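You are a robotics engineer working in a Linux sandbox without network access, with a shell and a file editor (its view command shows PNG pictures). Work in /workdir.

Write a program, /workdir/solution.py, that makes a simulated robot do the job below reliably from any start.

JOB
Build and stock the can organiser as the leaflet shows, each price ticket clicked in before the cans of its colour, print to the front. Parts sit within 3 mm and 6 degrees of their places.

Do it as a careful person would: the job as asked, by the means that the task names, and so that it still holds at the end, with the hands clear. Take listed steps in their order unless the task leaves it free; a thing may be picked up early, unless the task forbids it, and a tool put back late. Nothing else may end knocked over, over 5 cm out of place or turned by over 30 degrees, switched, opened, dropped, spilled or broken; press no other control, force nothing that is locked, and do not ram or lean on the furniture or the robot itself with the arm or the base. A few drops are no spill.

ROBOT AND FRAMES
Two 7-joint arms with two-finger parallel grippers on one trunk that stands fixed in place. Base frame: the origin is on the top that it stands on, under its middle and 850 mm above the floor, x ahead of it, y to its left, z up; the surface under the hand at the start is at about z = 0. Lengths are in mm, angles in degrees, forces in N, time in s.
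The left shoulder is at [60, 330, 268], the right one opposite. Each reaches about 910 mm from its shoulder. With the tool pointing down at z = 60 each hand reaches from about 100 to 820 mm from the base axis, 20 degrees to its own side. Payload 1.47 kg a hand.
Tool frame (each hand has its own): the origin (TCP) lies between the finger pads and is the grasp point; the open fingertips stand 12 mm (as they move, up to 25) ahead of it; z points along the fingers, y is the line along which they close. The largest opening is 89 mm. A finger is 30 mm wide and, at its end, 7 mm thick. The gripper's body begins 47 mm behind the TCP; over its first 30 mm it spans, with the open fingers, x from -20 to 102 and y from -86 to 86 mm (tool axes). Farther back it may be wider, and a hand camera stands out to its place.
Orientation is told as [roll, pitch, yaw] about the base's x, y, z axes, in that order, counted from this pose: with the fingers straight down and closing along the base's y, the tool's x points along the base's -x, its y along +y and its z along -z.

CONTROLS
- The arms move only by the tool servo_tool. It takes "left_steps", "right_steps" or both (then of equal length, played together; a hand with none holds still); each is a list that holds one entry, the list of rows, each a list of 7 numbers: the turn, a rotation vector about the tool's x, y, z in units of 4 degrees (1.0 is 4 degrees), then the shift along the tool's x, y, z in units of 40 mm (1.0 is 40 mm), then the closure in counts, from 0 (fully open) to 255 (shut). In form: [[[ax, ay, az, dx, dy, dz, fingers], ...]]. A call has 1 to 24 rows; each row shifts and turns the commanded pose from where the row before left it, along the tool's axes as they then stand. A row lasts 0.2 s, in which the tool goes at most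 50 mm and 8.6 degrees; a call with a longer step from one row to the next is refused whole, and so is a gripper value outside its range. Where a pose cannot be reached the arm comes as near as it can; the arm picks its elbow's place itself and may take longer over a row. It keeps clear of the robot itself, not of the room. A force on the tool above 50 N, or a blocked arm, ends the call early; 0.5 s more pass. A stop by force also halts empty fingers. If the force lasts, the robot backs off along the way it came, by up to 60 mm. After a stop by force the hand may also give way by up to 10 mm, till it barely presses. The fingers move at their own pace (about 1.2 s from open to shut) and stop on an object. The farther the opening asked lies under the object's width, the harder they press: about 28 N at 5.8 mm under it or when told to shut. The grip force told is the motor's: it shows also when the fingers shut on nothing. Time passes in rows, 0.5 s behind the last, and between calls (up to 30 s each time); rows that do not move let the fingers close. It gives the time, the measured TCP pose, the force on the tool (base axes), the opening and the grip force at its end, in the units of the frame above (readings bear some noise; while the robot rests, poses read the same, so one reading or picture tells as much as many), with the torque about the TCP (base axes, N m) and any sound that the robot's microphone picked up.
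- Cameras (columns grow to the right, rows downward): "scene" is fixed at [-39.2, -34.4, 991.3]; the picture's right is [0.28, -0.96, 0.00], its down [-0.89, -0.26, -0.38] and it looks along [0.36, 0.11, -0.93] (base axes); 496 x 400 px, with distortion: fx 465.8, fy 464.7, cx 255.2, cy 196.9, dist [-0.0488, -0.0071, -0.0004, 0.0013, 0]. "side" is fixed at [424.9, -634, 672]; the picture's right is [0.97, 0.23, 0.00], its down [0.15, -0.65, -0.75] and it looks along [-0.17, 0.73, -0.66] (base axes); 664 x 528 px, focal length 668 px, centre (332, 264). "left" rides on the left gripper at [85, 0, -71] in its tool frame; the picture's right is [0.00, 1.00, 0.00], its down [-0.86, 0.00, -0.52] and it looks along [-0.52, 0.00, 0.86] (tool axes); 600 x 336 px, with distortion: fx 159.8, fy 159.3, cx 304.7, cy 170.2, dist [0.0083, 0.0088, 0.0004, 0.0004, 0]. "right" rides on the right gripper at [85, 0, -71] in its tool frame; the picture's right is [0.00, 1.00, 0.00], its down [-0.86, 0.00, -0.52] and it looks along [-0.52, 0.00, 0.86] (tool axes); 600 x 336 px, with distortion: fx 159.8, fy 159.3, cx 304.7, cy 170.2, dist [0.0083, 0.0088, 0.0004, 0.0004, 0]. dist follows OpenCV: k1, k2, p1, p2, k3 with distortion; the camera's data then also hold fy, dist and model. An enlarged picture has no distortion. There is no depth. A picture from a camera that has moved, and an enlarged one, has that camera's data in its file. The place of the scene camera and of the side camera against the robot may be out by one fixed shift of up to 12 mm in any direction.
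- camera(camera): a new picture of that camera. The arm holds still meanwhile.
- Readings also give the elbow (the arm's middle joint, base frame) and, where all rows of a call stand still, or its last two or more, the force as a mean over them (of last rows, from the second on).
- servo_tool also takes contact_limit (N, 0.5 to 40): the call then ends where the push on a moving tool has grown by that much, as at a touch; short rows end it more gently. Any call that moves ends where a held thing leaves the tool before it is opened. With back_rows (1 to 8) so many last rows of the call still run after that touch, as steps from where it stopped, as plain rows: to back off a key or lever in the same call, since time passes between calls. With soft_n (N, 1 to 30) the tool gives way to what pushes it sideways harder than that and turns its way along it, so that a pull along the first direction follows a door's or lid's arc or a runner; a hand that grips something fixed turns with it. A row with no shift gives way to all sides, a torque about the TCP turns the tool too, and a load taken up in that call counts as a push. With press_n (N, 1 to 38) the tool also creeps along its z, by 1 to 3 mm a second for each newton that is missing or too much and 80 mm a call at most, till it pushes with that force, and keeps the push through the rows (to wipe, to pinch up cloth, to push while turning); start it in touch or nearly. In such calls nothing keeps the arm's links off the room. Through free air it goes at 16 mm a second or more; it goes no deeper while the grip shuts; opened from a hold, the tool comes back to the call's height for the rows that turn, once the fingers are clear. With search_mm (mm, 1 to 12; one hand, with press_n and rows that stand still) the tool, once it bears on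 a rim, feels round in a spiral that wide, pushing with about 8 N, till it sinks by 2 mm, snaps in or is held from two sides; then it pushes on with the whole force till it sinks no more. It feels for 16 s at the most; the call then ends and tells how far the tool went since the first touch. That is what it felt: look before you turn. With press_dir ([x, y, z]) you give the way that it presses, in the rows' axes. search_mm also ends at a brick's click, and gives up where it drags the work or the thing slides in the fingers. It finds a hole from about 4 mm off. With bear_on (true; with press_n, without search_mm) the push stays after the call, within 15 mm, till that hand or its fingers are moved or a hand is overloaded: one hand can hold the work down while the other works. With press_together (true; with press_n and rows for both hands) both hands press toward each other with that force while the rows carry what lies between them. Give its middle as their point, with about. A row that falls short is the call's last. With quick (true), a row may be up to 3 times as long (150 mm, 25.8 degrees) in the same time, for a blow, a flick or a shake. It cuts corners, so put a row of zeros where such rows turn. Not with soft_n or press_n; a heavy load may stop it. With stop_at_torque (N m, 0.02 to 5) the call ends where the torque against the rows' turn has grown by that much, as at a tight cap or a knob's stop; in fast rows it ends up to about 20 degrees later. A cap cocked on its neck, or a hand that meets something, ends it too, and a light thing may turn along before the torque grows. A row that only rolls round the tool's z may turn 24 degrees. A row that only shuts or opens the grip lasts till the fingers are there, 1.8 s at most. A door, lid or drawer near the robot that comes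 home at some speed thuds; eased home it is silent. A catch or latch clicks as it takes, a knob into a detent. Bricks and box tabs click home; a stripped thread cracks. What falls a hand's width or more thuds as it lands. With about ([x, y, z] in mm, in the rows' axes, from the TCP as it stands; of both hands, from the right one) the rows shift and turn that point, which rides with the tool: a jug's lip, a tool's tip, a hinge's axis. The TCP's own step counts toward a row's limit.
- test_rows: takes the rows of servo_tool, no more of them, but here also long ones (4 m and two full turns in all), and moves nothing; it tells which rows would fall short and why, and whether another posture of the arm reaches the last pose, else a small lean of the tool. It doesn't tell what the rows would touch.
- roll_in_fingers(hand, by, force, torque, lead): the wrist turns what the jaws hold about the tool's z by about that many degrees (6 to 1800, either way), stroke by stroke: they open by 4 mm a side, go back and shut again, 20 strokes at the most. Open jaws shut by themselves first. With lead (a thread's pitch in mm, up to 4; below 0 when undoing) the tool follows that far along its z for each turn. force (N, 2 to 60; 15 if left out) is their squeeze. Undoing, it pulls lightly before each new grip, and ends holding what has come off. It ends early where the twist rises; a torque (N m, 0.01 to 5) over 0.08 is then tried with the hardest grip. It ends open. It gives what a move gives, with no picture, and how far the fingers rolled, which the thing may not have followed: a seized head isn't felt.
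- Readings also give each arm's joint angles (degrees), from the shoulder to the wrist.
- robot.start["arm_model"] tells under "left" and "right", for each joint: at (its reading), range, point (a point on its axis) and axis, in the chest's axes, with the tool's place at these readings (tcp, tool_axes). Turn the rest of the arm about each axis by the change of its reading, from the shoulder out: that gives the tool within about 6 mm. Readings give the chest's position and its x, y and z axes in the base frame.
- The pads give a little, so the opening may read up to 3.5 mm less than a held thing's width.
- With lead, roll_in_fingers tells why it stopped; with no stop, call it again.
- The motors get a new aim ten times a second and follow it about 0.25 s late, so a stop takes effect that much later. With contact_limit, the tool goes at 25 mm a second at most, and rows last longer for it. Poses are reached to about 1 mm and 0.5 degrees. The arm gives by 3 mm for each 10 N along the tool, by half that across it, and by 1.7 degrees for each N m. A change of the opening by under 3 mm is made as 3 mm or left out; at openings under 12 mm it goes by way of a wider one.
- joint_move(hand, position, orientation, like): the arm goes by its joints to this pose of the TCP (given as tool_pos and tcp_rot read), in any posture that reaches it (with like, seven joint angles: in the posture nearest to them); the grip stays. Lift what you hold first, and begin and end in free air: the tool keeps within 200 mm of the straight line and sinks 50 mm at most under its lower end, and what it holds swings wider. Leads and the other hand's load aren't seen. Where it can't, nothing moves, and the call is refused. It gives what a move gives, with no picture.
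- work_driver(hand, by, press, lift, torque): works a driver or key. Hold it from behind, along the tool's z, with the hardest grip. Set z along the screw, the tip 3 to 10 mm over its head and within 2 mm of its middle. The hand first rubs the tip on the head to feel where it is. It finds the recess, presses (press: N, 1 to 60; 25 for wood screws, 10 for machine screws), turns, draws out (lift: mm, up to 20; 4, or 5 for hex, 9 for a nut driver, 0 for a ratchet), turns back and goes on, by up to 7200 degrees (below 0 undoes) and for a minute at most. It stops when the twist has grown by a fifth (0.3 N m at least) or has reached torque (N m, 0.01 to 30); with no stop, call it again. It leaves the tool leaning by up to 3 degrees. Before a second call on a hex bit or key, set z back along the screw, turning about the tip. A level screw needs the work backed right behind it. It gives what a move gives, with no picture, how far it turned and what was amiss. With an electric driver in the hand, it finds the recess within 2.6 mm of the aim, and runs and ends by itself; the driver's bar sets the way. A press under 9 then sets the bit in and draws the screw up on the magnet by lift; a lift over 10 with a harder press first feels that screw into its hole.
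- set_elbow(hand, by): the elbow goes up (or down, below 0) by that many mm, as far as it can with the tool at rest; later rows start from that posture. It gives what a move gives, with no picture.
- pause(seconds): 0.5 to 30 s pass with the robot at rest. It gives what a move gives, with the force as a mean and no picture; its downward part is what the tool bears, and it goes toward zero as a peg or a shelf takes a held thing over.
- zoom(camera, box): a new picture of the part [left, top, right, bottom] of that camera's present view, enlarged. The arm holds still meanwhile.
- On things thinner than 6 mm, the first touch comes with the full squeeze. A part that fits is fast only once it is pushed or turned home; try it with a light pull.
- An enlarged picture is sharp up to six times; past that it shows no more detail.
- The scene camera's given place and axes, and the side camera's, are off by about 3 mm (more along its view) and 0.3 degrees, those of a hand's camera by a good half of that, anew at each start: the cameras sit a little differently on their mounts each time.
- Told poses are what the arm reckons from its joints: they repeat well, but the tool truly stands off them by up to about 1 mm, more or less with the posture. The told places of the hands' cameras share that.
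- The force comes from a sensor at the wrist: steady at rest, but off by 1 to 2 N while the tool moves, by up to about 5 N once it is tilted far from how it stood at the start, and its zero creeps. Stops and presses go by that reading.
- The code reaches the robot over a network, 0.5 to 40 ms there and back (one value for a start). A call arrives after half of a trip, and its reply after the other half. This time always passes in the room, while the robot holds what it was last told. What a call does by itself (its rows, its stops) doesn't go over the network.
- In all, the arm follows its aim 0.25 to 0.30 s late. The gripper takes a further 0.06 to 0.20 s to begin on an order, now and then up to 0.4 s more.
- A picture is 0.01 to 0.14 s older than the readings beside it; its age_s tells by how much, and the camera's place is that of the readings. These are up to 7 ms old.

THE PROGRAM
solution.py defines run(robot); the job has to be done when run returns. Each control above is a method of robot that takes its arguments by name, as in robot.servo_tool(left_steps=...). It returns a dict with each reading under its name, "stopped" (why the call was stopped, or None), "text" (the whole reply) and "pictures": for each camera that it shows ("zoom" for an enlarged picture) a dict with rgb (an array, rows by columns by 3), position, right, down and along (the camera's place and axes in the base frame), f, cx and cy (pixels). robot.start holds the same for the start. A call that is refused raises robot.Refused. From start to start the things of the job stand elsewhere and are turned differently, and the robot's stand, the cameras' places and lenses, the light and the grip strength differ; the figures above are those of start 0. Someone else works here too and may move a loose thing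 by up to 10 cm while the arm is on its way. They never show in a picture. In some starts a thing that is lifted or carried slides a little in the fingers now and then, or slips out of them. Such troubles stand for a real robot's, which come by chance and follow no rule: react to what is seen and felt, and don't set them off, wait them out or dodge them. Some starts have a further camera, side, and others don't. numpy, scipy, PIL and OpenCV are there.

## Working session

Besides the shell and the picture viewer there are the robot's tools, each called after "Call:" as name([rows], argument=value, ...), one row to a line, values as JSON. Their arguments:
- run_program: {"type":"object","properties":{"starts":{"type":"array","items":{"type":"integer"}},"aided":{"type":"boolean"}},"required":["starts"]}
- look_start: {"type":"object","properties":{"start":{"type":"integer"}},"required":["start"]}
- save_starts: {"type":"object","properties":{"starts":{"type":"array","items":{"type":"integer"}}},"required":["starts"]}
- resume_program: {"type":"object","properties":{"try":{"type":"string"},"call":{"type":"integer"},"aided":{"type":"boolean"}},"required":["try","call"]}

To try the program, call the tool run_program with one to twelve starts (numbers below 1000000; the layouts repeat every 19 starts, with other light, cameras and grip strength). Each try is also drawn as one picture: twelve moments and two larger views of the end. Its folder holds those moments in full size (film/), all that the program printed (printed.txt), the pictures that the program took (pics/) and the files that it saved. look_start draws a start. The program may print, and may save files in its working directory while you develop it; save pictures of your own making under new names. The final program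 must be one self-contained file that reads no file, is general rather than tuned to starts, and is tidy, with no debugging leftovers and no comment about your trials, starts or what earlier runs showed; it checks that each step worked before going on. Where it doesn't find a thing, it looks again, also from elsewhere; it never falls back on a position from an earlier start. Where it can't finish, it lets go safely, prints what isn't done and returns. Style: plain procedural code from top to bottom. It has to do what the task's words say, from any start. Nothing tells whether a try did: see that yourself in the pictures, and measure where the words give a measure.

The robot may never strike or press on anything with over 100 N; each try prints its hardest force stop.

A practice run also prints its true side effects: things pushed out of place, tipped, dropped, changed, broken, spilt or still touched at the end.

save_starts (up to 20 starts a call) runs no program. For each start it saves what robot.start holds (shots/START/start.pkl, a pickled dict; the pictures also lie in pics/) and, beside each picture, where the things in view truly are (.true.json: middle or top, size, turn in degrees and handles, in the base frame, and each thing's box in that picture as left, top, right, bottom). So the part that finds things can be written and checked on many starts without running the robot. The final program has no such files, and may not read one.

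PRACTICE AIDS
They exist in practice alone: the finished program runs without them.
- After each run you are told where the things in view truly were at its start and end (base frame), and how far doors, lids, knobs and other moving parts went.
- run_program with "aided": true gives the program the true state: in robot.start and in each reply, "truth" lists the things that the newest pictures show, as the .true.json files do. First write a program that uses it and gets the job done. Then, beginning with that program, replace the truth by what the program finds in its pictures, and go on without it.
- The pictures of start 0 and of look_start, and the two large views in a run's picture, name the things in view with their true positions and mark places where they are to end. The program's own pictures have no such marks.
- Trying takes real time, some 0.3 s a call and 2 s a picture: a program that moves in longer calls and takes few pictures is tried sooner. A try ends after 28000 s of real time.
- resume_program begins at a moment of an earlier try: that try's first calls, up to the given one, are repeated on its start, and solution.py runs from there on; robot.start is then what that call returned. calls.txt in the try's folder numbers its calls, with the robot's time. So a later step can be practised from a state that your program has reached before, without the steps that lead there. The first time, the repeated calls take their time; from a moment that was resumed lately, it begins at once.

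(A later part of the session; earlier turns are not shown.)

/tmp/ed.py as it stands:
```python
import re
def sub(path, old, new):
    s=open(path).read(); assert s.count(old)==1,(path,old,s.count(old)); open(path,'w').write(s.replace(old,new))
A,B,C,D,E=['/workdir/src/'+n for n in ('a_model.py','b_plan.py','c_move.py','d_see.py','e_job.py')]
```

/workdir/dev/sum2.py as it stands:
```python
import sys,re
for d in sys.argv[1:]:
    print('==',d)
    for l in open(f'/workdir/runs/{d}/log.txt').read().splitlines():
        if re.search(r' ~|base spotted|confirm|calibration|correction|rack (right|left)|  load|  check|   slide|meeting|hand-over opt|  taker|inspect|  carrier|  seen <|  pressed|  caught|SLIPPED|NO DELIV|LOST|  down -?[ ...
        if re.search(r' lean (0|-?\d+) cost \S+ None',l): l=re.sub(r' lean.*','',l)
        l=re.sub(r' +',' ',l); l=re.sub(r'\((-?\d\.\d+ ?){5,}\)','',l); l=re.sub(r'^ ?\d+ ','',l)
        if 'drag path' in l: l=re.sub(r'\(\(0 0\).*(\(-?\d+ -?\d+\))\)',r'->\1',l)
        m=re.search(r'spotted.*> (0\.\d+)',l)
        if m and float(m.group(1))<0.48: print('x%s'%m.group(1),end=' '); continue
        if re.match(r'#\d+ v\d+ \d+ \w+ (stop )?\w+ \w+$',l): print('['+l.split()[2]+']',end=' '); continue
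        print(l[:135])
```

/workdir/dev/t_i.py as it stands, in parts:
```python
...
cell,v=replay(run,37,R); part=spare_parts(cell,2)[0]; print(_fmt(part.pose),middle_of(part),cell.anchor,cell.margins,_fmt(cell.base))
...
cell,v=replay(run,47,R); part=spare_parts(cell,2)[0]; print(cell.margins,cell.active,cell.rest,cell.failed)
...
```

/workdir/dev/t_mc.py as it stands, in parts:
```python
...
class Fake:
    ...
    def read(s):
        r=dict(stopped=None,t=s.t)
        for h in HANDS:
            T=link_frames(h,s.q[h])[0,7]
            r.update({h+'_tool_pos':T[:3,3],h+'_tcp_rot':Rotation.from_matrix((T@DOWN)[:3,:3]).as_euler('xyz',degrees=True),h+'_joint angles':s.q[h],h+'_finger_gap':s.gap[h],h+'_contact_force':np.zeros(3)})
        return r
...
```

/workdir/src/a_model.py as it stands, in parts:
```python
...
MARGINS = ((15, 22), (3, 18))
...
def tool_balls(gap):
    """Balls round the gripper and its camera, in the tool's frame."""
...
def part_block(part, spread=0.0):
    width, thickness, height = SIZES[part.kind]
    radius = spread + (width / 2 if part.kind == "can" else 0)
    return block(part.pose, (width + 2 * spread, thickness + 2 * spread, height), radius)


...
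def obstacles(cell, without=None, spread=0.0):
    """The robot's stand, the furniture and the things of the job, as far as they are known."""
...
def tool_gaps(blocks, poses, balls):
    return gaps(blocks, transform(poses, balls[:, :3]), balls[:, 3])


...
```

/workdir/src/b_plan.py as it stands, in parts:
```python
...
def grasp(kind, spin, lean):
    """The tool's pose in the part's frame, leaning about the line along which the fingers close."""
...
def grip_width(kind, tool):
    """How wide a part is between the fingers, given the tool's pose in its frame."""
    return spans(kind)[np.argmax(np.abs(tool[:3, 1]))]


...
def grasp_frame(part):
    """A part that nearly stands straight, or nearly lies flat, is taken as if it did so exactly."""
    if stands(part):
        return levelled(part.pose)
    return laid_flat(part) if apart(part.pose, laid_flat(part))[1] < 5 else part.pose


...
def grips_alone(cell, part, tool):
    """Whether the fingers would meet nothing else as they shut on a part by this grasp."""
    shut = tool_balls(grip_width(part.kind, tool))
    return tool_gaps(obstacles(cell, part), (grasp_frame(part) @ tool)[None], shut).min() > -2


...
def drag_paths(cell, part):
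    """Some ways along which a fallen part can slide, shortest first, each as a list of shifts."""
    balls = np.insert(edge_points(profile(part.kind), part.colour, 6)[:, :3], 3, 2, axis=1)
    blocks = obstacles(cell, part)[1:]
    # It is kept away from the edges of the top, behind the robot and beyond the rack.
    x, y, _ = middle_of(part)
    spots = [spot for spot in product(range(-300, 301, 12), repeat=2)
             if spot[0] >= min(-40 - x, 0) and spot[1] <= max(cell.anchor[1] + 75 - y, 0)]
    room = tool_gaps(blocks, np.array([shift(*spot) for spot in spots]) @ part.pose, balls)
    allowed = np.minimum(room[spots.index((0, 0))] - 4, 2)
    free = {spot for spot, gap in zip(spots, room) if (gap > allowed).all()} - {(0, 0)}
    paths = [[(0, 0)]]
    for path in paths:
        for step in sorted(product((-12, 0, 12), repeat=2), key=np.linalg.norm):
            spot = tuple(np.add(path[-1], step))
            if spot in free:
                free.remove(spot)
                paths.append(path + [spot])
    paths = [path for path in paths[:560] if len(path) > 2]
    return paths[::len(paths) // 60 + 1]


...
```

```bash
cd /workdir && cat > /tmp/e4.py <<'EOF'
exec(open('/tmp/ed.py').read())
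sub(B,'''    """Whether the fingers would meet nothing else as they shut on a part by this grasp."""
    shut = tool_balls(grip_width(part.kind, tool))
    return tool_gaps(obstacles(cell, part), (grasp_frame(part) @ tool)[None], shut).min() > -2
''','''    """Whether the fingers would catch no other part as they shut on this one."""
    others = [part_block(item) for item in cell.parts if item is not part and part.kind != "can"]
    return (tool_gaps(others, (grasp_frame(part) @ tool)[None], tool_balls(grip_width(part.kind, tool))) > 3).all()
''')
sub(B,'allowed = np.minimum(room[spots.index((0, 0))] - 4, 2)','allowed = np.minimum(room[spots.index((0, 0))] - 4, 2 if cell.margins == MARGINS[0] else -3)')
EOF
python3 /tmp/e4.py; export OMP_NUM_THREADS=1 OPENBLAS_NUM_THREADS=1
(python3 dev/t_f.py 035_start0:99:9 035_start12:26:0 035_start7:29:0 | grep -v "path.*None$" | cut -c1-200 > /tmp/o1 & python3 dev/t_f.py 035_start15:28:1 035_start15:33:1 034_start1:39:2 035_start15:45:2| grep -v "path.*None$" | cut -c1-200 > /tmp/o2; wait); cat /tmp/o1 /tmp/o2;  for s in 1 4 14 18; do python3 dev/sum2.py 035_start$s | grep -E "==|FAILED|STOP|False$|OUT|x0|REFUSED|NO WAY|dragged| down " | cut -c1-135; done
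```

```text
035_start0:99:9 anchor (308.8 306.1 0.00) base <286.6 57.7 18.0|0.2> part <317.7 189.4 7.8|179.7> (317.6 169.6 26.8) 46.2
  drag path pushing ((0 0) (-12 0) (-24 0) (-36 0) (-48 0) (-60 0) (-72 0) (-84 0) (-96 0) (-108 0) (-120 0) (-132 0) (-144 0) (-156 0)) (left 40.0)
  -> ('left', 'pushing', '9.9', (3, 18), '<409.6 179.3 46.2|-90.0>') 2.2 s
035_start12:26:0 anchor (300.1 464.5 0.00) base <321.7 222.5 18.0|93.4> part <239.3 500.6 43.0|84.5> (235.9 463.3 42.4) 90.8
  -> ('left', '(fallen 0.83 2 4 10.2 18)', '46.0', (15, 22), '<235.9 463.0 64.4|84.7>') 0.5 s
035_start7:29:0 anchor (317.3 360.6 -0.00) base <317.3 102.7 18.0|2.9> part <389.1 337.3 70.2|-177.6> (388.0 363.7 43.5) 135.2
  -> ('left', '(fallen 10.2 1 52 3.9 4)', '65.2', (15, 22), '<388.1 361.8 81.2|92.4>') 0.2 s
035_start15:28:1 anchor (349.3 507.8 0.00) base <357.2 262.6 18.0|-1.0> part <286.9 510.1 21.7|-87.4> (258.9 508.8 46.7) 48.3
  -> ('left', '(fallen 56.7 1 52 8.4 22)', '45.9', (15, 22), '<247.0 508.2 78.4|2.8>') 0.4 s
035_start15:33:1 anchor (349.3 507.8 0.00) base <357.2 262.6 18.0|-1.0> part <288.5 511.3 21.2|-88.7> (260.8 511.0 46.4) 47.7
  -> ('left', '(fallen 57.3 1 52 8.5 22)', '46.1', (15, 22), '<249.2 511.0 78.2|0.3>') 0.2 s
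034_start1:39:2 anchor (295.1 305.5 0.00) base <266.2 47.9 18.0|-4.2> part <228.3 241.8 22.1|-94.3> (200.5 243.8 47.2) 48.0
  -> ('right', '(fallen 7.0 2 52 11.0 13)', '53.0', (15, 22), '<233.3 241.4 40.6|175.7>') 0.2 s
035_start15:45:2 anchor (349.3 507.8 0.00) base <357.7 262.7 18.0|-1.1> part <328.4 443.0 18.5|-88.7> (291.0 442.1 18.0) 90.8
  -> ('left', '(fallen 15.0 1 52 0.75 4)', '66.4', (15, 22), '<317.9 442.7 41.8|1.3>') 0.2 s
== 035_start1
x0.37 x0.32 x0.32 #148 v40 spotted tall stop red <305.8 268.5 57.3|85.7> 0.80 tilt 42.1 true d(-0.20 -0.80 -0.40) yaw 0 tilt 42 
#242 v56 GRIP FAILED 0.09 <167.2 233.9 75.2|-71.6> 7.3
[3] [4] #342 v70 STOP servo_tool stopped in row 5 (right hand): the held thing left the tool; the commanded pose is now the measured on
[7] #456 v92 down 3.9 0 (0.10 0.60 0.00) ()
== 035_start4
[6] [7] #403 v80 down 7.7 0 (-0.60 1.8 -0.50) ()
#421 v82 dragged (-56.7 34.9 -4.0) (2.5 -4.2 5.2)
#520 v99 down 10.0 0 (0.40 0.80 0.10) ()
== 035_start14
x0.35 #99 v31 spotted tall stop red <358.3 317.4 56.8|-89.7> 0.80 tilt 42.1 true d(-0.30 -0.60 0.00) yaw 0 tilt 42 
#186 v45 dragged (-117.7 -46.1 -3.5) (2.2 5.8 10.4)
#262 v54 down 10.2 0 (0.00 0.30 0.80) ()
== 035_start18
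[4] [5] [6] #361 v67 down 9.8 0 (0.60 0.50 0.50) ()
```

```bash
cd /workdir && ls && ls src dev && wc -l src/*.py && cat build.sh && cat /tmp/ed.py
```

```text
build.sh
dev
mont.py
pics
runs
shots
solution.py
src
src_bak_024
src_bak_028
src_bak_029
src_bak_031
src_bak_033
src_bak_034
start0
v
zm.py
dev:
acc.py
end.py
h0.py
h1.py
k0.py
k1.py
lint.py
ov.py
rp.py
samples.py
st_seen.py
sum.py
sum2.py
t_a.py
t_b.py
t_base.py
t_c.py
t_cal.py
t_d.py
t_dbg.py
t_e.py
t_f.py
t_fail.py
t_find.py
t_g.py
t_h.py
t_i.py
t_lab.py
t_lean.py
t_lean2.py
t_lid.py
t_lid2.py
t_low.py
t_low2.py
t_low3.py
t_mc.py
t_pick.py
t_plan.py
t_post.py
t_probe.py
t_s.py
t_s2.py
t_s3.py
t_spot.py
t_tick.py
t_tk.py
t_tray.py
t_why.py
u.py
v_c.py
v_f.py
v_l.py
v_leaf.py
v_lid.py
v_m.py
v_s.py
v_t.py
vz.py
x1.py
x2.py
x3.py
x_drop.py
x_drop2.py
x_drop3.py
x_drop4.py
x_drop5.py
x_lean.py
x_lift.py
x_near.py
x_probe.py

src:
a_model.py
b_plan.py
c_move.py
d_see.py
e_job.py
z_dev.py
   396 src/a_model.py
   561 src/b_plan.py
   127 src/c_move.py
   475 src/d_see.py
   756 src/e_job.py
    47 src/z_dev.py
  2362 total
#!/bin/bash
# build.sh [final]
cd /workdir
if [ "$1" = final ]; then cat src/[a-e]_*.py | grep -v '# DEV$' > solution.py
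else cat src/[a-e]_*.py src/z_dev.py > solution.py; fi
python3 -c "import ast;ast.parse(open('solution.py').read())" && wc -l solution.py
import re
def sub(path, old, new):
    s=open(path).read(); assert s.count(old)==1,(path,old,s.count(old)); open(path,'w').write(s.replace(old,new))
A,B,C,D,E=['/workdir/src/'+n for n in ('a_model.py','b_plan.py','c_move.py','d_see.py','e_job.py')]
```

```bash
cd /workdir && cat src/e_job.py
```

```text
# ---------------------------------------------------------------------------------------------
# Finding the things

def new_part(kind, colour, pose):
    return SimpleNamespace(kind=kind, colour=colour, pose=pose, step=None, misses=0, stuck=0)


def move_base(cell, pose):
    """Note a new pose of the base, and of all that stands in it."""
    for part in cell.parts:
        if part.step is not None:
            part.pose = pose @ inverse(cell.base) @ part.pose
    cell.base = pose


def views_over(cell, point, size, height=330, ahead=30):
    """Views from above of a place, one after the other, each from elsewhere."""
    for hand in sorted(HANDS, key=lambda name: np.linalg.norm(point - SHOULDERS[name])):
        for side in (0, 180, 90, -90):
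            poses = [upright(*point[:2], height, side + yaw) @ shift(ahead + x) @ DOWN
                     for yaw in (0, 30, -30) for x in (0, -30, 40)]
            if hover(cell, hand, poses):
                yield hand, look(cell, hand, shift(*point), size)


def find_rack(cell):
    """Find the rack with the plates. It also tells where the furniture stands."""
    slots = [(kind, colour, upright(x, y, 0, yaw)) for kind, colour, x, y, yaw in RACK_SLOTS]
    edges = np.concatenate([carried(slot, top_edges(kind, colour)) for kind, colour, slot in slots])
    middle = np.array([330, 380, CARRIER_TOP])
    for camera in ("right", "left", "scene"):
        view = look(cell, camera, shift(*middle), (420, 600, 60))
        for pose, _ in search(view, edges, middle, 200, np.arange(-12, 13, 2), 2):
            parts = [new_part(kind, colour, pose @ slot) for kind, colour, slot in slots]
            view.covers += [part_block(part, -1) for part in parts]
            move, share = fit_parts(view, pose, parts)
            del view.covers[-len(parts):]
            log(cell, "rack", camera, move @ pose, share)  # DEV
            if share > 0.5:
                cell.parts += [new_part(part.kind, part.colour, move @ part.pose) for part in parts]
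                cell.carriers["rack"] = move @ pose @ shift(z=-CARRIER_TOP)
                cell.anchor = cell.carriers["rack"][:3, 3]
                return
    raise RuntimeError("the rack with the plates was not found")


def spot_base(cell, view, middle, radius):
    """Look for the base in one view, however it is turned. Returns whether it was there."""
    slots = [edge_points(transform(slot, rectangle(*SLOT_SIZE)), "black", 4) for slot in empty_slots(cell)]
    tops = [carried(seat_pose(np.eye(4), part.step), top_edges(part.kind, part.colour))
            for part in cell.parts if part.step is not None]
    edges = np.concatenate([edge_points(rectangle(*BASE_SIZE[:2]), "black", 8)] + slots + tops)
    fits = [fit_base(cell, view, pose) for pose, _ in search(view, edges, middle, radius, np.arange(0, 360, 2), 3)]
    pose, share = max(fits, key=lambda fit: fit[1])
    log(cell, "base spotted", pose, [fit[1] for fit in fits])  # DEV
    if share > 0.55:
        move_base(cell, pose)
    return share > 0.55


def find_base(cell):
    middle = cell.anchor + (-20, -250, 0) if cell.base is None else cell.base[:3, 3] * (1, 1, 0)
    middle, size = middle + (0, 0, BASE_SIZE[2]), (400, 400, 0)
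    if not spot_base(cell, look(cell, cell.active, shift(*middle), size), middle, 150):
        if not any(spot_base(cell, view, middle, 170) for _, view in views_over(cell, middle, size)):
            raise RuntimeError("the base was not found")


def calibrate(cell, hand):
    """Learn how a hand's camera sits on its mount, from two views of the base."""
    views, yaws = [], np.arange(0, 360, 30)
    for _ in range(4):
        poses = [upright(*cell.base[:2, 3], 200, yaw) @ shift(out) @ DOWN for yaw in yaws for out in (20, -20)]
        if not hover(cell, hand, poses):
            break
        view = look(cell, hand, cell.base, (*BASE_SIZE[:2], 0))
        pose, share = fit_base(cell, view, cell.base, (9, 3, 1.2))
        log(cell, "calibration view", hand, pose, share)  # DEV
        if share < 0.6 or views and apart(pose, cell.base)[0] > 8:
            views = []
            find_base(cell)
            continue
        move_base(cell, pose)
        views.append(view)
        if len(views) == 2:
            cell.corrections[hand] = camera_correction(views, cell.base, empty_slots(cell))
            log(cell, "correction", cell.corrections[hand][:3, 3], apart(np.eye(4), cell.corrections[hand])[1])  # DEV
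            return
        now = yaw_of(tool_pose(cell, hand) @ DOWN)
        yaws = [yaw for yaw in range(0, 360, 30) if abs(wrapped(yaw - now)) > 110]


def missing(cell, kind):
    """The colours of the parts of a kind whose whereabouts are not known."""
    colours = [step[1] for step in LEAFLET if step[0] == kind]
    for part in cell.parts:
        if part.kind == kind:
            colours.remove(part.colour)
    return colours


def confirm(cell, hand, part):
    """Zoom in on a place where a can or ticket seems to stand, and note it if one does."""
    width, _, height = SIZES[part.kind]
    ball = transform(part.pose, [(0, 0, height)])[None], np.array([10])
    if gaps(obstacles(cell), *ball).min() < -5:
        return
    view = look(cell, hand, part.pose, (width + 20, width + 20, height))
    if part.kind == "can":
        part.pose, score = fit_can(view, part.pose)
        found, colour = score > 0.26, can_colour(view, part.pose)
    else:
        move, score = fit_parts(view, part.pose, [part])
        part.pose = move @ part.pose
        found, colour = score > 0.55, ticket_colour(view, part.pose)
    log(cell, "  confirm", part.kind, part.colour, part.pose, score, colour, getattr(view, "note", None))  # DEV
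    if found and colour in missing(cell, part.kind) and part.colour in (colour, None):
        cell.parts.append(new_part(part.kind, colour, part.pose))


def find_stock(cell):
    """Find the cans and tickets whose whereabouts are not known."""
    middle = cell.anchor + TRAY_FROM_RACK + (0, 0, CARRIER_TOP)
    row = middle + (TICKET_ROW, 0, 0)
    for hand, view in views_over(cell, middle + (0, 0, 50), (270, 270, 0)):
        for pose, score in search(view, rim_edges(RIM_RADII[::2]), middle, 220, count=10, grain=1.5, lines=True):
            if missing(cell, "can") and score > 0.3:
                confirm(cell, hand, new_part("can", None, pose))
        for colour in ("orange", "blue", "black"):
            if colour not in missing(cell, "ticket"):
                continue
            in_row = [part.pose @ shift(side * TICKET_PITCH) for part in cell.parts for side in (1, -1)
                      if part.kind == "ticket" and part.step is None and colour == "black"]
            spotted = search(view, top_edges("ticket", colour), row, 130, np.arange(-180, 0, 4), 3)
            for pose in in_row + [pose for pose, _ in spotted]:
                if colour in missing(cell, "ticket"):
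                    confirm(cell, hand, new_part("ticket", colour, pose))
        if len(cell.parts) == len(LEAFLET):
            tickets = np.array([part.pose for part in cell.parts if part.kind == "ticket"])
            x, y = np.median(tickets[:, :2, 3], 0)
            cell.carriers["tray"] = upright(x, y, 0, np.median(yaw_of(tickets)) + 90) @ shift(-TICKET_ROW)
            return
    raise RuntimeError("not all cans and tickets were found")


def survey(cell):
    """Find all the things of the job, and calibrate both hand cameras."""
    raised = cell.aim["right"].copy()
    raised[[0, 2], 3] = 380, 370
    servo(cell, "right", (raised, 45))
    find_rack(cell)
    cell.rest = {hand: rest_posture(cell, hand) for hand in HANDS}
    find_base(cell)
    calibrate(cell, "right")
    find_stock(cell)
    calibrate(cell, "left")


def follow_carrier(cell, view, part, radius=0):
    """Note how the rack or the tray that a part came in has moved, by what still stands in it."""
    name = "rack" if part.kind in PLATES else "tray"
    carrier = cell.carriers[name]
    group = [item for item in cell.parts if item.step is None and is_over(carrier, middle_of(item))]
    members = [item for item in group if item.kind != "can" and stands(item)]
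    if not members or not is_over(carrier, middle_of(part)):
        return
    middle = shift(*np.mean([item.pose[:2, 3] for item in members], 0), CARRIER_TOP)
    move, share = fit_parts(view, middle, members)
    if share < 0.4 and radius:
        tops = [carried(levelled(inverse(middle) @ item.pose), top_edges(item.kind, item.colour))
                for item in members]
        (pose, _), = search(view, np.concatenate(tops), middle[:3, 3], radius, range(-60, 61, 2))
        moved = [new_part(item.kind, item.colour, pose @ inverse(middle) @ item.pose) for item in members]
        move, share = fit_parts(imagine(view, covers=[part_block(item, -1) for item in moved]), pose, moved)
        move = move @ pose @ inverse(middle)
    log(cell, "  carrier", apart(move @ middle, middle), share, verbose=not radius)  # DEV
    if share > 0.5:
        for item in [item for item in group if item is not part] + [part]:
            item.pose = move @ item.pose
        cell.vacated = [(kind, move @ slot if is_over(carrier, slot[:3, 3]) else slot)
                        for kind, slot in cell.vacated]
        cell.carriers[name] = move @ carrier


def find_again(cell, part, last=None):
    """Look from several sides for a part that has gone from its place, or fell on its way from there."""
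    log(cell, "LOST", part.kind, part.colour, part.pose, last, cell.heard)  # DEV
    cell.parts = [item for item in cell.parts if item is not part]
    if last is None:
        for _, view in islice(views_over(cell, part.pose[:3, 3], (440, 440, 60)), 1):
            follow_carrier(cell, view, part, 130)
    first = part.pose[:2, 3]
    last = first if last is None else last[:2]
    places = list(np.linspace(last, first, int(np.ceil(np.linalg.norm(last - first) / 150)) + 1))
    everywhere = product(np.linspace(110, cell.anchor[0] + 190, 4), cell.anchor[1] + np.linspace(100, -650, 6))
    spot, level, height = (spot_can, 110, 330) if part.kind == "can" else (spot_part, CARRIER_TOP, 240)
    for place in places + sorted(everywhere, key=lambda other_place: np.linalg.norm(other_place - last)):
        middle = np.r_[place, level]
        views = [view for _, view in islice(views_over(cell, middle, (260, 260, 40), height, -30), 4)]
        pose = spot(cell, views, part, middle) if len(views) > 1 else None
        if pose is not None:
            part.pose = pose
            cell.parts.append(part)
            return
    raise RuntimeError(f"a {part.colour} {part.kind} was not found again")


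def measure_part(view, part):
    """Where a view shows a part that is about where it should be, or None."""
    if part.kind == "can":
        pose, share = fit_can(view, part.pose)
        view.share = share  # DEV
        return pose if share > 0.28 else None
    if not stands(part):
        pose, share = fit_freely([view], part, part.pose, (2.5, 1.2), (1, 1, 1, 0.5, 0.5, 0.5))
        view.share = share  # DEV
        return pose if share > 0.45 else None
    # A plate may lean either way in its slot.
    fits = [fit_freely([view], part, levelled(part.pose) @ turn("x", lean), (5, 2.5, 1.2), (9, 9, 0, 3, 0, 9))
            for lean in ((0,) if part.kind == "ticket" else (0, 4.5, -4.5))]
    pose, share = fits[0] if fits[0][1] > 0.9 else max(fits, key=lambda fit: fit[1])
    view.share = share  # DEV
    return pose if share > (0.55 if apart(pose, part.pose)[0] < 6 else 0.85) else None


def see_part(cell, part):
    """Measure a part afresh from above. Returns whether it is still about where it was."""
    width, _, height = SIZES[part.kind]
    depth = 150 if "stop" in part.kind and stands(part) and part.step is None else 60
    view = look(cell, cell.active, part.pose, (width + 30, depth, height))
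    if part.kind in PLATES and stands(part) and part.step is None:
        follow_carrier(cell, view, part)
    pose = measure_part(view, part)
    log(cell, "  seen", pose, view.share, pose is not None and apart(pose, part.pose), pose is not None and tilt_of(pose), truth(cell, part, pose))  # DEV
    if pose is None:
        return False
    part.pose = pose
    if part.kind == "ticket" and shows_print(view, pose) not in (facing(view, pose) > 0, None):
        part.pose = pose @ turn("z", 180)
        log(cell, "PRINT FLIPPED")  # DEV
    return True


def see_load(cell, hand):
    """Measure how a part that is pinched by two edges sits in the fingers, since it may have swung there."""
    held, tool = cell.held[hand], tool_pose(cell, hand)
    part, pinch = held.part, tool @ shift(z=fingertip(held.width) - 4)
    view = look(imagine(cell, parts=[]), hand, part.pose @ shift(z=-20), np.add(SIZES[part.kind], (20, 60, 30)))
    fits = []
    for angle in sorted(range(-60, 61, 10), key=abs):
        swung = imagine(part, pose=pinch @ turn("y", angle) @ inverse(pinch) @ part.pose)
        move, share = fit_parts(view, pinch, [swung], (4, 0.5, 2, 1, 6, 2))
        fits.append((move @ swung.pose, share - 0.1 * bool(angle)))
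    pose, share = max(fits, key=lambda fit: fit[1])
    log(cell, "  in hand", apart(pose, part.pose), share, "was", truth(cell, part), "now", truth(cell, part, pose), tilt_of(part.pose), tilt_of(pose), [fit[1] for fit in fits])  # DEV
    if share > 0.55:
        part.pose, held.in_hand = pose, inverse(tool) @ pose


def see_base(cell):
    """Measure the base afresh from above. Returns whether it is still about where it was."""
    view = look(cell, cell.active, cell.base, (*BASE_SIZE[:2], 60))
    pose, share = fit_base(cell, view, cell.base)
    log(cell, "  base", pose, "moved", apart(pose, cell.base), share, verbose=share > 0.6)  # DEV
    if share > 0.45:
        move_base(cell, pose)
    return share > 0.45


# ---------------------------------------------------------------------------------------------
# Handling one part

def shut_on(cell, hand, width):
    """Shut the fingers. Returns whether they have met something of this width."""
    # The fingertips advance as they close, so they go all the way only once they have met it.
    for gap in (width - 9, 0):
        set_fingers(cell, hand, gap)
        log(cell, "  grip", reading(cell, hand, "finger_gap"), reading(cell, hand, "contact_force"), verbose=True)  # DEV
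        if abs(reading(cell, hand, "finger_gap") - width) > (2.5 if width < 9 else 4):
            return False
    return True


def come_down(cell, hand, goal, clear, beyond):
    """Come down to a pose, feeling the way over the last stretch and a little beyond.

    Returns how far short of the pose that ended, or None if the arm could not follow.
    """
    way = way_in(goal)
    near = shift(*way * clear) @ goal
    height = max(cell.aim[hand][2, 3] - near[2, 3], 0)
    caution = {} if cell.margins == MARGINS[0] else {"contact_limit": 15}
    stopped = (servo(cell, hand, (shift(z=height) @ near, 20), (near, 35), **caution)
               or servo(cell, hand, (shift(*way * -beyond) @ goal, 4), contact_limit=7))
< truncated lines 297-447 >
...g * offset) @ goal
        above = come_down(cell, hand, aim, TAB_DEPTH + SAG + 6, 12)
        log(cell, "  down", above, offset, reading(cell, hand, "contact_force"), cell.heard)  # DEV
        if above is None or not holds(cell, hand):
            return False
        # A part that stops too high either stands on the rim or has slid down in the fingers.
        if above > 2.5 and (above < 7.5 or is_caught(cell, hand)):
            press_down(cell, hand, 3, press_n=10)
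        elif above > 2.5 and "sank" not in press_down(cell, hand, 2, press_n=12, search_mm=4):
            if holds(cell, hand) and "snap" not in cell.heard and not is_caught(cell, hand):
                rise(cell, hand, 14)
                continue
        return holds(cell, hand)
    return False


def click_home(cell, hand):
    """Press the held ticket down until it clicks, or at least holds against a light pull."""
    for force in (14, 22, 32):
        if "snap" not in cell.heard and holds(cell, hand):
            press_down(cell, hand, 5, press_n=force)
    if "snap" in cell.heard or not holds(cell, hand):
        return "snap" in cell.heard
    servo(cell, hand, (shift(z=0.5) @ tool_pose(cell, hand), 3))
    return servo(cell, hand, (shift(z=5) @ cell.aim[hand], 0.5), contact_limit=3) is not None


def insert(cell, hand, seat, click):
    """Lower the held part into a place. Returns whether it went home."""
    goal = seat @ inverse(cell.held[hand].in_hand)
    cell.heard = []
    if cell.held[hand].part.kind == "can":
        above = come_down(cell, hand, goal, 100, 12)
        log(cell, "  down", above, reading(cell, hand, "contact_force"), cell.heard)  # DEV
        return above is not None and above < SAG + 5 and holds(cell, hand)
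    return find_slot(cell, hand, goal) and (not click or click_home(cell, hand))


def deliver(cell, step, stopover, fallen):
    """Carry the held part to its seat, or to a stopover, and put it in. Returns False if it slips out."""
    part, misses = cell.held[cell.active].part, 0
    for _ in range(9):
        hand, held, seat = cell.active, cell.held[cell.active], seat_pose(cell.base, step)
        if not holds(cell, hand):
            return False
        if part.kind != "can" and held.width > 9 and (fallen or misses):
            see_load(cell, hand)
        plan = plan_delivery(cell, hand, held, seat if stopover is None else stopover)
        if plan is None or misses == 2:
            slots = stopovers(cell, part, seat) if in_reach(cell, part, seat) else free_slots(cell, part)
            slots = (slot for slot in slots if plan_delivery(cell, hand, held, slot))
            stopover, misses = next(slots, None) if tilt_of(held.in_hand @ DOWN) < 50 else None, 0
            log(cell, "NO DELIVERY", stopover)  # DEV
            if stopover is None and plan is None:
                hand_over(cell, seat)
        elif not arrive(cell, hand, plan.posture):
            continue
        elif stopover is None and not see_base(cell):
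            find_base(cell)
        else:
            look(cell, hand, part.pose, (90, 90, 50)) if "truth" in cell.readings else None  # DEV
            log(cell, "  load", truth(cell, part))  # DEV
            over = cell.aim[hand]
            seat = (seat_pose(cell.base, step) if stopover is None else stopover) @ turn("z", plan.spin)
            if insert(cell, hand, seat, click=part.kind == "ticket" and stopover is None):
                let_go(cell, hand)
                part.pose, part.step = seat, step if stopover is None else None
                return True
            if not holds(cell, hand):
                let_go(cell, hand)
                return False
            rise(cell, hand, over[2, 3] - cell.aim[hand][2, 3])
            misses += 1
    raise RuntimeError(f"the {part.kind} does not go into its place")


# ---------------------------------------------------------------------------------------------
# The job

def misfit(cell, part, pose):
    """How far the middle of a part at this pose is from where it belongs."""
    middle = shift(z=SIZES[part.kind][2] / 2)
    return apart(pose @ middle, seat_pose(cell.base, part.step) @ middle)[0]


def overhang(cell, part, pose):
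    """How far the top of a plate at this pose stands behind its slot, or before it."""
    top = transform(pose, [(0, 0, SIZES[part.kind][2])])
    return transform(inverse(seat_pose(cell.base, part.step)), top)[0, 1]


def is_off(cell, part, pose, limit=1.6):
    """Whether a can stands too far aside, or a plate leans in its slot."""
    if part.kind == "can":
        return misfit(cell, part, pose) > limit
    return part.kind in PLATES and abs(overhang(cell, part, pose)) > 1.45 * limit


def look_from_behind(cell, part):
    """Bring a camera over a part in the organiser, from where the cans hide least. Returns whether it did."""
    poses = [upright(*part.pose[:2, 3], 250, yaw_of(cell.base) + yaw) @ shift(30) @ DOWN
             for yaw in range(105, 256, 25)]
    return any(hover(cell, hand, poses) for hand in active_first(cell))


def move_can(cell, part):
    """Move a can over to the middle of its place. Returns whether a hand could get at it."""
    plan = plan_transfer(cell, part, part.pose)
    if plan and grip(cell, plan):
        pose = upright(*seat_pose(cell.base, part.step)[:3, 3], yaw_of(part.pose))
        servo(cell, plan.hand, (shift(z=2) @ cell.aim[plan.hand], 2))
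        come_down(cell, plan.hand, pose @ inverse(cell.held[plan.hand].in_hand), 2, 5)
        let_go(cell, plan.hand)
        part.pose = pose
    return plan is not None


def push_upright(cell, part):
    """Push a leaning plate upright with the side of the fingers. Returns whether a hand could get at it."""
    seat, gap, stroke, height = seat_pose(cell.base, part.step), 16, 11, 70
    away = seat[:3, 1] * np.sign(overhang(cell, part, part.pose))
    top = shift(*away * (FINGER_WIDTH / 2 + 2 + stroke)) @ seat @ shift(z=SIZES[part.kind][2] - 10)
    for lean, hand in product((0, 25, -25), active_first(cell)):
        tools = np.array([top @ turn("zy", (spin, lean)) @ DOWN @ shift(z=-fingertip(gap)) for spin in (90, -90)])
        if hover(cell, hand, tools[room_for(obstacles(cell, part), tools, gap) > 1], height):
            break
    else:
        return False
    over = cell.aim[hand]
    beside = shift(z=-height) @ over
    set_fingers(cell, hand, gap)
    above = come_down(cell, hand, beside, 16, 0)
    if above is not None and above < 4:
        servo(cell, hand, (shift(*away * -stroke) @ beside, 1), contact_limit=5)
        log(cell, "  pushed", (tool_pose(cell, hand) - beside)[:3, 3], reading(cell, hand, "contact_force"))  # DEV
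        servo(cell, hand, (beside, 3))
    rise(cell, hand, over[2, 3] - cell.aim[hand][2, 3])
    part.pose = seat
    return look_from_behind(cell, part)


def settle(cell, part):
    """Check a part that has been put in, and right it if need be. One that is out of its place is loose again."""
    stocked = any(item.kind == "can" and item.step is not None for item in cell.parts)
    for tries_left in (3, 2, 1, 0):
        # Once there are cans, they may hide a plate or a ticket.
        if not see_part(cell, part) and (part.kind == "can" or not stocked):
            if not see_base(cell):
                find_base(cell)
            find_again(cell, part, part.pose[:3, 3])
        log(cell, "  check", inverse(seat_pose(cell.base, part.step)) @ part.pose, misfit(cell, part, part.pose), overhang(cell, part, part.pose))  # DEV
        backwards = part.kind == "ticket" and apart(part.pose, seat_pose(cell.base, part.step))[1] > 90
        if misfit(cell, part, part.pose) > 7 or backwards or not stands(part):
            log(cell, "OUT OF ITS PLACE")  # DEV
            part.step = None
            return
        if not tries_left or not is_off(cell, part, part.pose):
            return
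        log(cell, "RIGHTING", part.step)  # DEV
        righting = move_can if part.kind == "can" else push_upright
        if not righting(cell, part):
            return


def inspect(cell, kinds):
    """Look the organiser over from two sides, and see to the parts of these kinds that seem to be off."""
    parts = [part for part in cell.parts if part.step is not None and part.kind in kinds]
    measured = []
    for _, view in islice(views_over(cell, cell.base[:3, 3], (230, 230, 111), 270), 2):
        pose, share = fit_base(cell, view, cell.base)
        if share > 0.45:
            move_base(cell, pose)
            measured.append([measure_part(view, part) for part in parts])
            log(cell, "inspect", share, [pose is not None and (misfit if part.kind == "can" else overhang)(cell, part, pose) for part, pose in zip(parts, measured[-1])])  # DEV
    for part, poses in zip(parts, zip(*measured)):
        off = [is_off(cell, part, pose) for pose in poses if pose is not None]
        if (all(off) or any(off) and part.kind in PLATES) and look_from_behind(cell, part):
            log(cell, "suspect", part.step)  # DEV
            settle(cell, part)


def make_room(cell):
    """Slide the base, by the foot of a plate in it, to where the hands can reach all of its places."""
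    handles = [part for part in cell.parts if part.step is not None and part.kind in ("tall stop", "divider")]
    goal = cell.base[0, 3] + (best_slide(cell) if handles else 0)
    # The best handle is pulled square to its face, on a line through the middle of the base.
    handles.sort(key=lambda part: abs(part.pose[1, 3] - cell.base[1, 3]) + 100 * abs(part.pose[0, 0]))
    for handle in handles[:2] * 2:
        slide = goal - cell.base[0, 3]
        if abs(slide) < 8 or handle.step is None:
            continue
        plan = plan_transfer(cell, handle, shift(slide) @ levelled(handle.pose), deeper=SIZES[handle.kind][2] - 47)
        if plan and grip(cell, plan):
            hand, start, before = plan.hand, tool_pose(cell, plan.hand), handle.pose
            servo(cell, hand, (shift(slide + 8 * np.sign(slide)) @ cell.aim[hand], 2), contact_limit=38)
            log(cell, "  slid", tool_pose(cell, hand)[:3, 3] - start[:3, 3], reading(cell, hand, "contact_force"))  # DEV
            servo(cell, hand, (shift(-7 * np.sign(slide)) @ cell.aim[hand], 2))
            move = shift(*(tool_pose(cell, hand) - start)[:2, 3])
            let_go(cell, hand)
            handle.pose = before
            move_base(cell, move @ cell.base)
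            if not see_base(cell):
                find_base(cell)
            settle(cell, handle)


def try_step(cell, step):
    """Fetch a part and put it in, or get as far with that as the parts allow."""
    kind, colour = LEAFLET[step][:2]
    plan = plan_step(cell, step)
    if kind in PLATES and (not plan or plan.cost > 22 and stands(plan.part)):
        make_room(cell)
        plan = plan_step(cell, step)
    if not plan and not any(cell.failed.values()):
        raise RuntimeError(f"no hand can bring a {colour} {kind} to its place")
    if not plan:
        cell.failed = {hand: [] for hand in HANDS}
        return
    part = plan.part
    log(cell, step, part.kind, part.colour, plan.hand, "lean", plan.lean, "cost", plan.cost, plan.stopover)  # DEV
    if plan.stroke:
        drag(cell, plan)
    if plan.stroke or not grip(cell, plan):
        return
    origin, fallen = part.pose, not stands(part)
    if not fallen and all(apart(origin, slot)[0] > 20 for _, slot in cell.vacated):
        cell.vacated.append((kind, levelled(origin)))
    rise(cell, plan.hand, carry_height(cell, part))
    if not deliver(cell, step, plan.stopover, fallen):
        log(cell, "SLIPPED OUT", cell.heard)  # DEV
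        last = part.pose[:3, 3]
        cell.held, part.pose = dict.fromkeys(HANDS), origin
        if fallen or np.linalg.norm((last - origin[:3, 3])[:2]) > 20:
            find_again(cell, part, last)
    elif part.step is not None:
        settle(cell, part)


def open_steps(cell):
    done = [part.step for part in cell.parts]
    return [step for step in range(len(LEAFLET)) if step not in done]


def build(cell, end):
    """Do the leaflet's steps before this one, each until its part sits in its place."""
    tries = [0] * end
    while min(open_steps(cell), default=end) < end:
        step = open_steps(cell)[0]
        tries[step] += 1
        if tries[step] > 16:
            raise RuntimeError(f"the {LEAFLET[step][0]} could not be put in")
        try_step(cell, step)


def do_job(cell):
    """Put the plates in and look them over, then the same with the cans and tickets."""
    build(cell, sum(kind in PLATES for kind, *_ in LEAFLET))
    make_room(cell)
    inspect(cell, PLATES)
    build(cell, len(LEAFLET))
    inspect(cell, ("can", "tall stop"))
    build(cell, len(LEAFLET))


def set_down(cell):
    """Put what a hand still holds back where it came from, or else on what is below it."""
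    hand, held = cell.active, cell.held[cell.active]
    if held and holds(cell, hand):
        plans = (plan_delivery(cell, hand, held, slot) for slot in free_slots(cell, held.part))
        over_rack = postures(hand, upright(*cell.anchor[:2] - (0, 130 * (hand == "right")), 230) @ DOWN)
        for posture in [plan.posture for plan in plans if plan] + list(over_rack[:4]):
            if arrive(cell, hand, posture):
                break
        servo(cell, hand, (shift(z=-cell.aim[hand][2, 3]) @ cell.aim[hand], 4), contact_limit=5)
        let_go(cell, hand)
    cell.held = dict.fromkeys(HANDS)


def report(cell):
    crooked = [part.step for part in cell.parts
               if part.step is not None and is_off(cell, part, part.pose, TOLERANCE)]
    undone = [f"{LEAFLET[step][1]} {LEAFLET[step][0]}" for step in sorted(open_steps(cell) + crooked)]
    print("Not in place: " + ", ".join(undone) if undone else "The organiser is built and stocked.")


def new_cell(robot):
    """All that is known about the robot and its surroundings."""
    cell = SimpleNamespace(robot=robot, readings=dict(robot.start), heard=[], active="right", rest={},
                           held=dict.fromkeys(HANDS), counts=dict.fromkeys(HANDS, 0), corrections={},
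                           failed={hand: [] for hand in HANDS}, margins=MARGINS[0],
                           anchor=None, carriers={}, base=None, parts=[], vacated=[])
    cell.aim = {hand: tool_pose(cell, hand) for hand in HANDS}
    cell.mounts = {hand: inverse(cell.aim[hand]) @ camera_pose(robot.start["pictures"][hand]) for hand in HANDS}
    return cell


def run(robot):
    cell = new_cell(robot)
    try:
        survey(cell)
        do_job(cell)
    except Exception as trouble:
        log(cell, "TROUBLE", __import__("traceback").format_exc())  # DEV
        print("Stopped:", trouble)
        set_down(cell)
    for hand in cell.rest:
        if np.abs(joints_of(cell, hand) - cell.rest[hand]).max() > 5:
            travel(cell, hand, cell.rest[hand])
    report(cell)
    log(cell, "end", _time.time() - _T0)  # DEV
```

```bash
cd /workdir && sed -n 295,450p src/e_job.py
```

```text
    stopped = (servo(cell, hand, (shift(z=height) @ near, 20), (near, 35), **caution)
               or servo(cell, hand, (shift(*way * -beyond) @ goal, 4), contact_limit=7))
    if not stopped and apart(tool_pose(cell, hand), cell.aim[hand])[0] > 3 + beyond:
        log(cell, "FELL SHORT", tool_pose(cell, hand), cell.aim[hand])  # DEV
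        return None
    return (tool_pose(cell, hand) - goal)[:3, 3] @ way


def rise(cell, hand, height, way=(0, 0, 1)):
    start = cell.aim[hand]
    clear = shift(*np.multiply(way, 14)) @ start
    return servo(cell, hand, (clear, 7), (shift(z=height - 14) @ clear, 35))


def press_down(cell, hand, rows, **options):
    down = tool_pose(cell, hand)[:3, :3].T @ (0, 0, -1)
    stopped = servo_rows(cell, hand, np.zeros((rows, 6)), press_dir=down.tolist(), **options)
    cell.aim[hand] = tool_pose(cell, hand)
    log(cell, "   pressed", options, cell.aim[hand][:3, 3], reading(cell, hand, "contact_force"), cell.heard)  # DEV
    return stopped or ""


def approach(cell, plan, gap):
    """Bring a hand over a part and measure that afresh. Returns whether the plan still fits it."""
    part, before = plan.part, plan.part.pose
    take_turn(cell, plan.hand)
    set_fingers(cell, plan.hand, gap)
    if not arrive(cell, plan.hand, plan.posture):
        return False
    # A fallen part has just been seen from several sides, and may be hidden from this one.
    if not see_part(cell, part) and stands(part):
        if part.step is None:
            find_again(cell, part)
        else:
            find_base(cell)
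        return False
    if part.kind == "can":
        plan.grasp = turn("z", yaw_of(before) - yaw_of(part.pose)) @ plan.grasp
    return part.kind == "can" or apart(before, part.pose)[1] < 15


def drag(cell, plan):
    """Push or draw a fallen part along with the shut fingertips, and see where it lies then."""
    hand, part, press = plan.hand, plan.part, plan.stroke.press
    if not approach(cell, plan, 0):
        return
    over, before = cell.aim[hand], middle_of(part)
    goal = grasp_frame(part) @ plan.grasp if press else shift(z=-carry_height(cell, part)) @ over
    above = come_down(cell, hand, goal, 30, 15 if press else 0)
    start = tool_pose(cell, hand)
    log(cell, "  on the part", above, reading(cell, hand, "contact_force"))  # DEV
    if above is not None and above < 20 and press:
        press_down(cell, hand, 5, press_n=press, bear_on=True)
        for pose in [shift(*spot) @ cell.aim[hand] for spot in plan.stroke.path[1:]]:
            if np.linalg.norm(reading(cell, hand, "contact_force")[:2]) < press:
                servo(cell, hand, (pose, 2), press_n=press, press_dir=(-start[2, :3]).tolist(), bear_on=True)
    elif above is not None and above < 2:
        servo(cell, hand, (shift(*plan.stroke.path[-1]) @ cell.aim[hand], 4), contact_limit=5)
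    end = cell.aim[hand] = tool_pose(cell, hand)
    log(cell, "  dragged", (end - start)[:3, 3], reading(cell, hand, "contact_force"))  # DEV
    rise(cell, hand, over[2, 3] - end[2, 3])
    servo(cell, hand, (over, 35))
    find_again(cell, part, before + (end - start)[:3, 3])
    part.misses = 0
    if np.linalg.norm(middle_of(part) - before) < 10:
        cell.failed[hand] += list(postures(hand, over))
        part.stuck += 1


def grip(cell, plan):
    """Take hold of a part. Returns whether the fingers have it."""
    hand, part, width = plan.hand, plan.part, grip_width(plan.part.kind, plan.grasp)
    if not approach(cell, plan, open_gap(width)):
        return False
    over, goal = cell.aim[hand], grasp_frame(part) @ plan.grasp
    # To pinch a fallen part by its edges, the fingertips first feel for the ground beside it.
    by_edges = width > 9 and not stands(part)
    above = come_down(cell, hand, goal, 36, 6 * by_edges)
    log(cell, "  reached", above, reading(cell, hand, "contact_force"), verbose=stands(part))  # DEV
    if above is not None and above < 3:
        if by_edges:
            servo(cell, hand, (shift(*way_in(goal) * 1.2) @ tool_pose(cell, hand), 3))
        if shut_on(cell, hand, width):
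            missed = (inverse(goal) @ tool_pose(cell, hand))[:3, 3] * (1, 0, 1)
            cell.held[hand], part.misses = held_part(part, plan.grasp @ shift(*missed)), 0
            return True
    log(cell, "GRIP FAILED", above, tool_pose(cell, hand), reading(cell, hand, "finger_gap"))  # DEV
    set_fingers(cell, hand, open_gap(width))
    rise(cell, hand, over[2, 3] - cell.aim[hand][2, 3], way_in(goal))
    part.misses += 1
    if not stands(part) or part.misses > 2 and part.step is None:
        cell.failed[hand] += list(postures(hand, over))
        find_again(cell, part, middle_of(part))
    elif above is None:
        cell.failed[hand].append(plan.posture)
    return False


def let_go(cell, hand):
    """Take the weight off the hand, open it, and rise."""
    held = cell.held[hand]
    if reading(cell, hand, "contact_force")[2] > 1.5:
        eased = cell.aim[hand].copy()
        eased[2, 3] = tool_pose(cell, hand)[2, 3] + 0.5
        servo(cell, hand, (eased, 5))
    log(cell, "  let go", reading(cell, hand, "contact_force"), verbose=True)  # DEV
    set_fingers(cell, hand, release_gap(held.width))
    cell.held[hand] = None
    rise(cell, hand, carry_height(cell, held.part))


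def hand_over(cell, seat):
    """Pass the held part to the other hand, which takes it by a better grasp."""
    giver, taker = active_first(cell)
    held, plan = cell.held[giver], plan_hand_over(cell, seat)
    if plan is None:
        raise RuntimeError(f"no hand can bring the {held.part.kind} to its place")
    taking = held_part(held.part, plan.grasp)
    set_fingers(cell, taker, open_gap(taking.width))
    offered = plan.pose @ inverse(held.in_hand)
    if not arrive(cell, giver, plan.postures[giver]) or servo(cell, giver, (offered, 20)):
        return
    goal = held.part.pose @ plan.grasp
    if holds(cell, giver) and arrive(cell, taker, plan.postures[taker]):
        if not servo(cell, taker, (goal @ shift(z=-40), 15)):
            servo(cell, taker, (goal, 4), contact_limit=7)
        log(cell, "  taker", (inverse(goal) @ tool_pose(cell, taker))[:3, 3], truth(cell, held.part))  # DEV
        if apart(tool_pose(cell, taker), goal)[0] < 3 and shut_on(cell, taker, taking.width):
            cell.held, cell.active = {giver: None, taker: taking}, taker
        empty = other(cell.active)
        set_fingers(cell, empty, release_gap(held.width) if empty == giver else open_gap(taking.width))
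        servo(cell, empty, (cell.aim[empty] @ shift(z=-30), 7), (cell.aim[empty] @ shift(z=-70), 20))
        log(cell, "HANDED OVER", cell.active == taker)  # DEV
    take_turn(cell, cell.active)


def is_caught(cell, hand):
    """Feel whether the tabs of the held part are in their slots: there they cannot be moved aside."""
    held, start = cell.held[hand], cell.aim[hand].copy()
    aside = (start @ held.in_hand)[:3, 0 if held.part.kind == "divider" else 1] * (7, 7, 0)
    start[2, 3] = tool_pose(cell, hand)[2, 3] + 2.5
    servo(cell, hand, (start, 5))
    caught = servo(cell, hand, (shift(*aside) @ start, 1), contact_limit=4) is not None
    log(cell, "  caught", caught, tool_pose(cell, hand)[:3, 3] - start[:3, 3], reading(cell, hand, "contact_force"))  # DEV
    servo(cell, hand, (start, 5), (shift(z=-2.5) @ start, 3))
    return caught


def find_slot(cell, hand, goal):
    """Bring the tabs of the held part into their slots, feeling for them if need be."""
    along = unit((goal @ cell.held[hand].in_hand)[:3, 0] * (1, 1, 0))
    for offset in (0, 5, -5, 10, -10):
        aim = shift(*along * offset) @ goal
        above = come_down(cell, hand, aim, TAB_DEPTH + SAG + 6, 12)
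        log(cell, "  down", above, offset, reading(cell, hand, "contact_force"), cell.heard)  # DEV
        if above is None or not holds(cell, hand):
```

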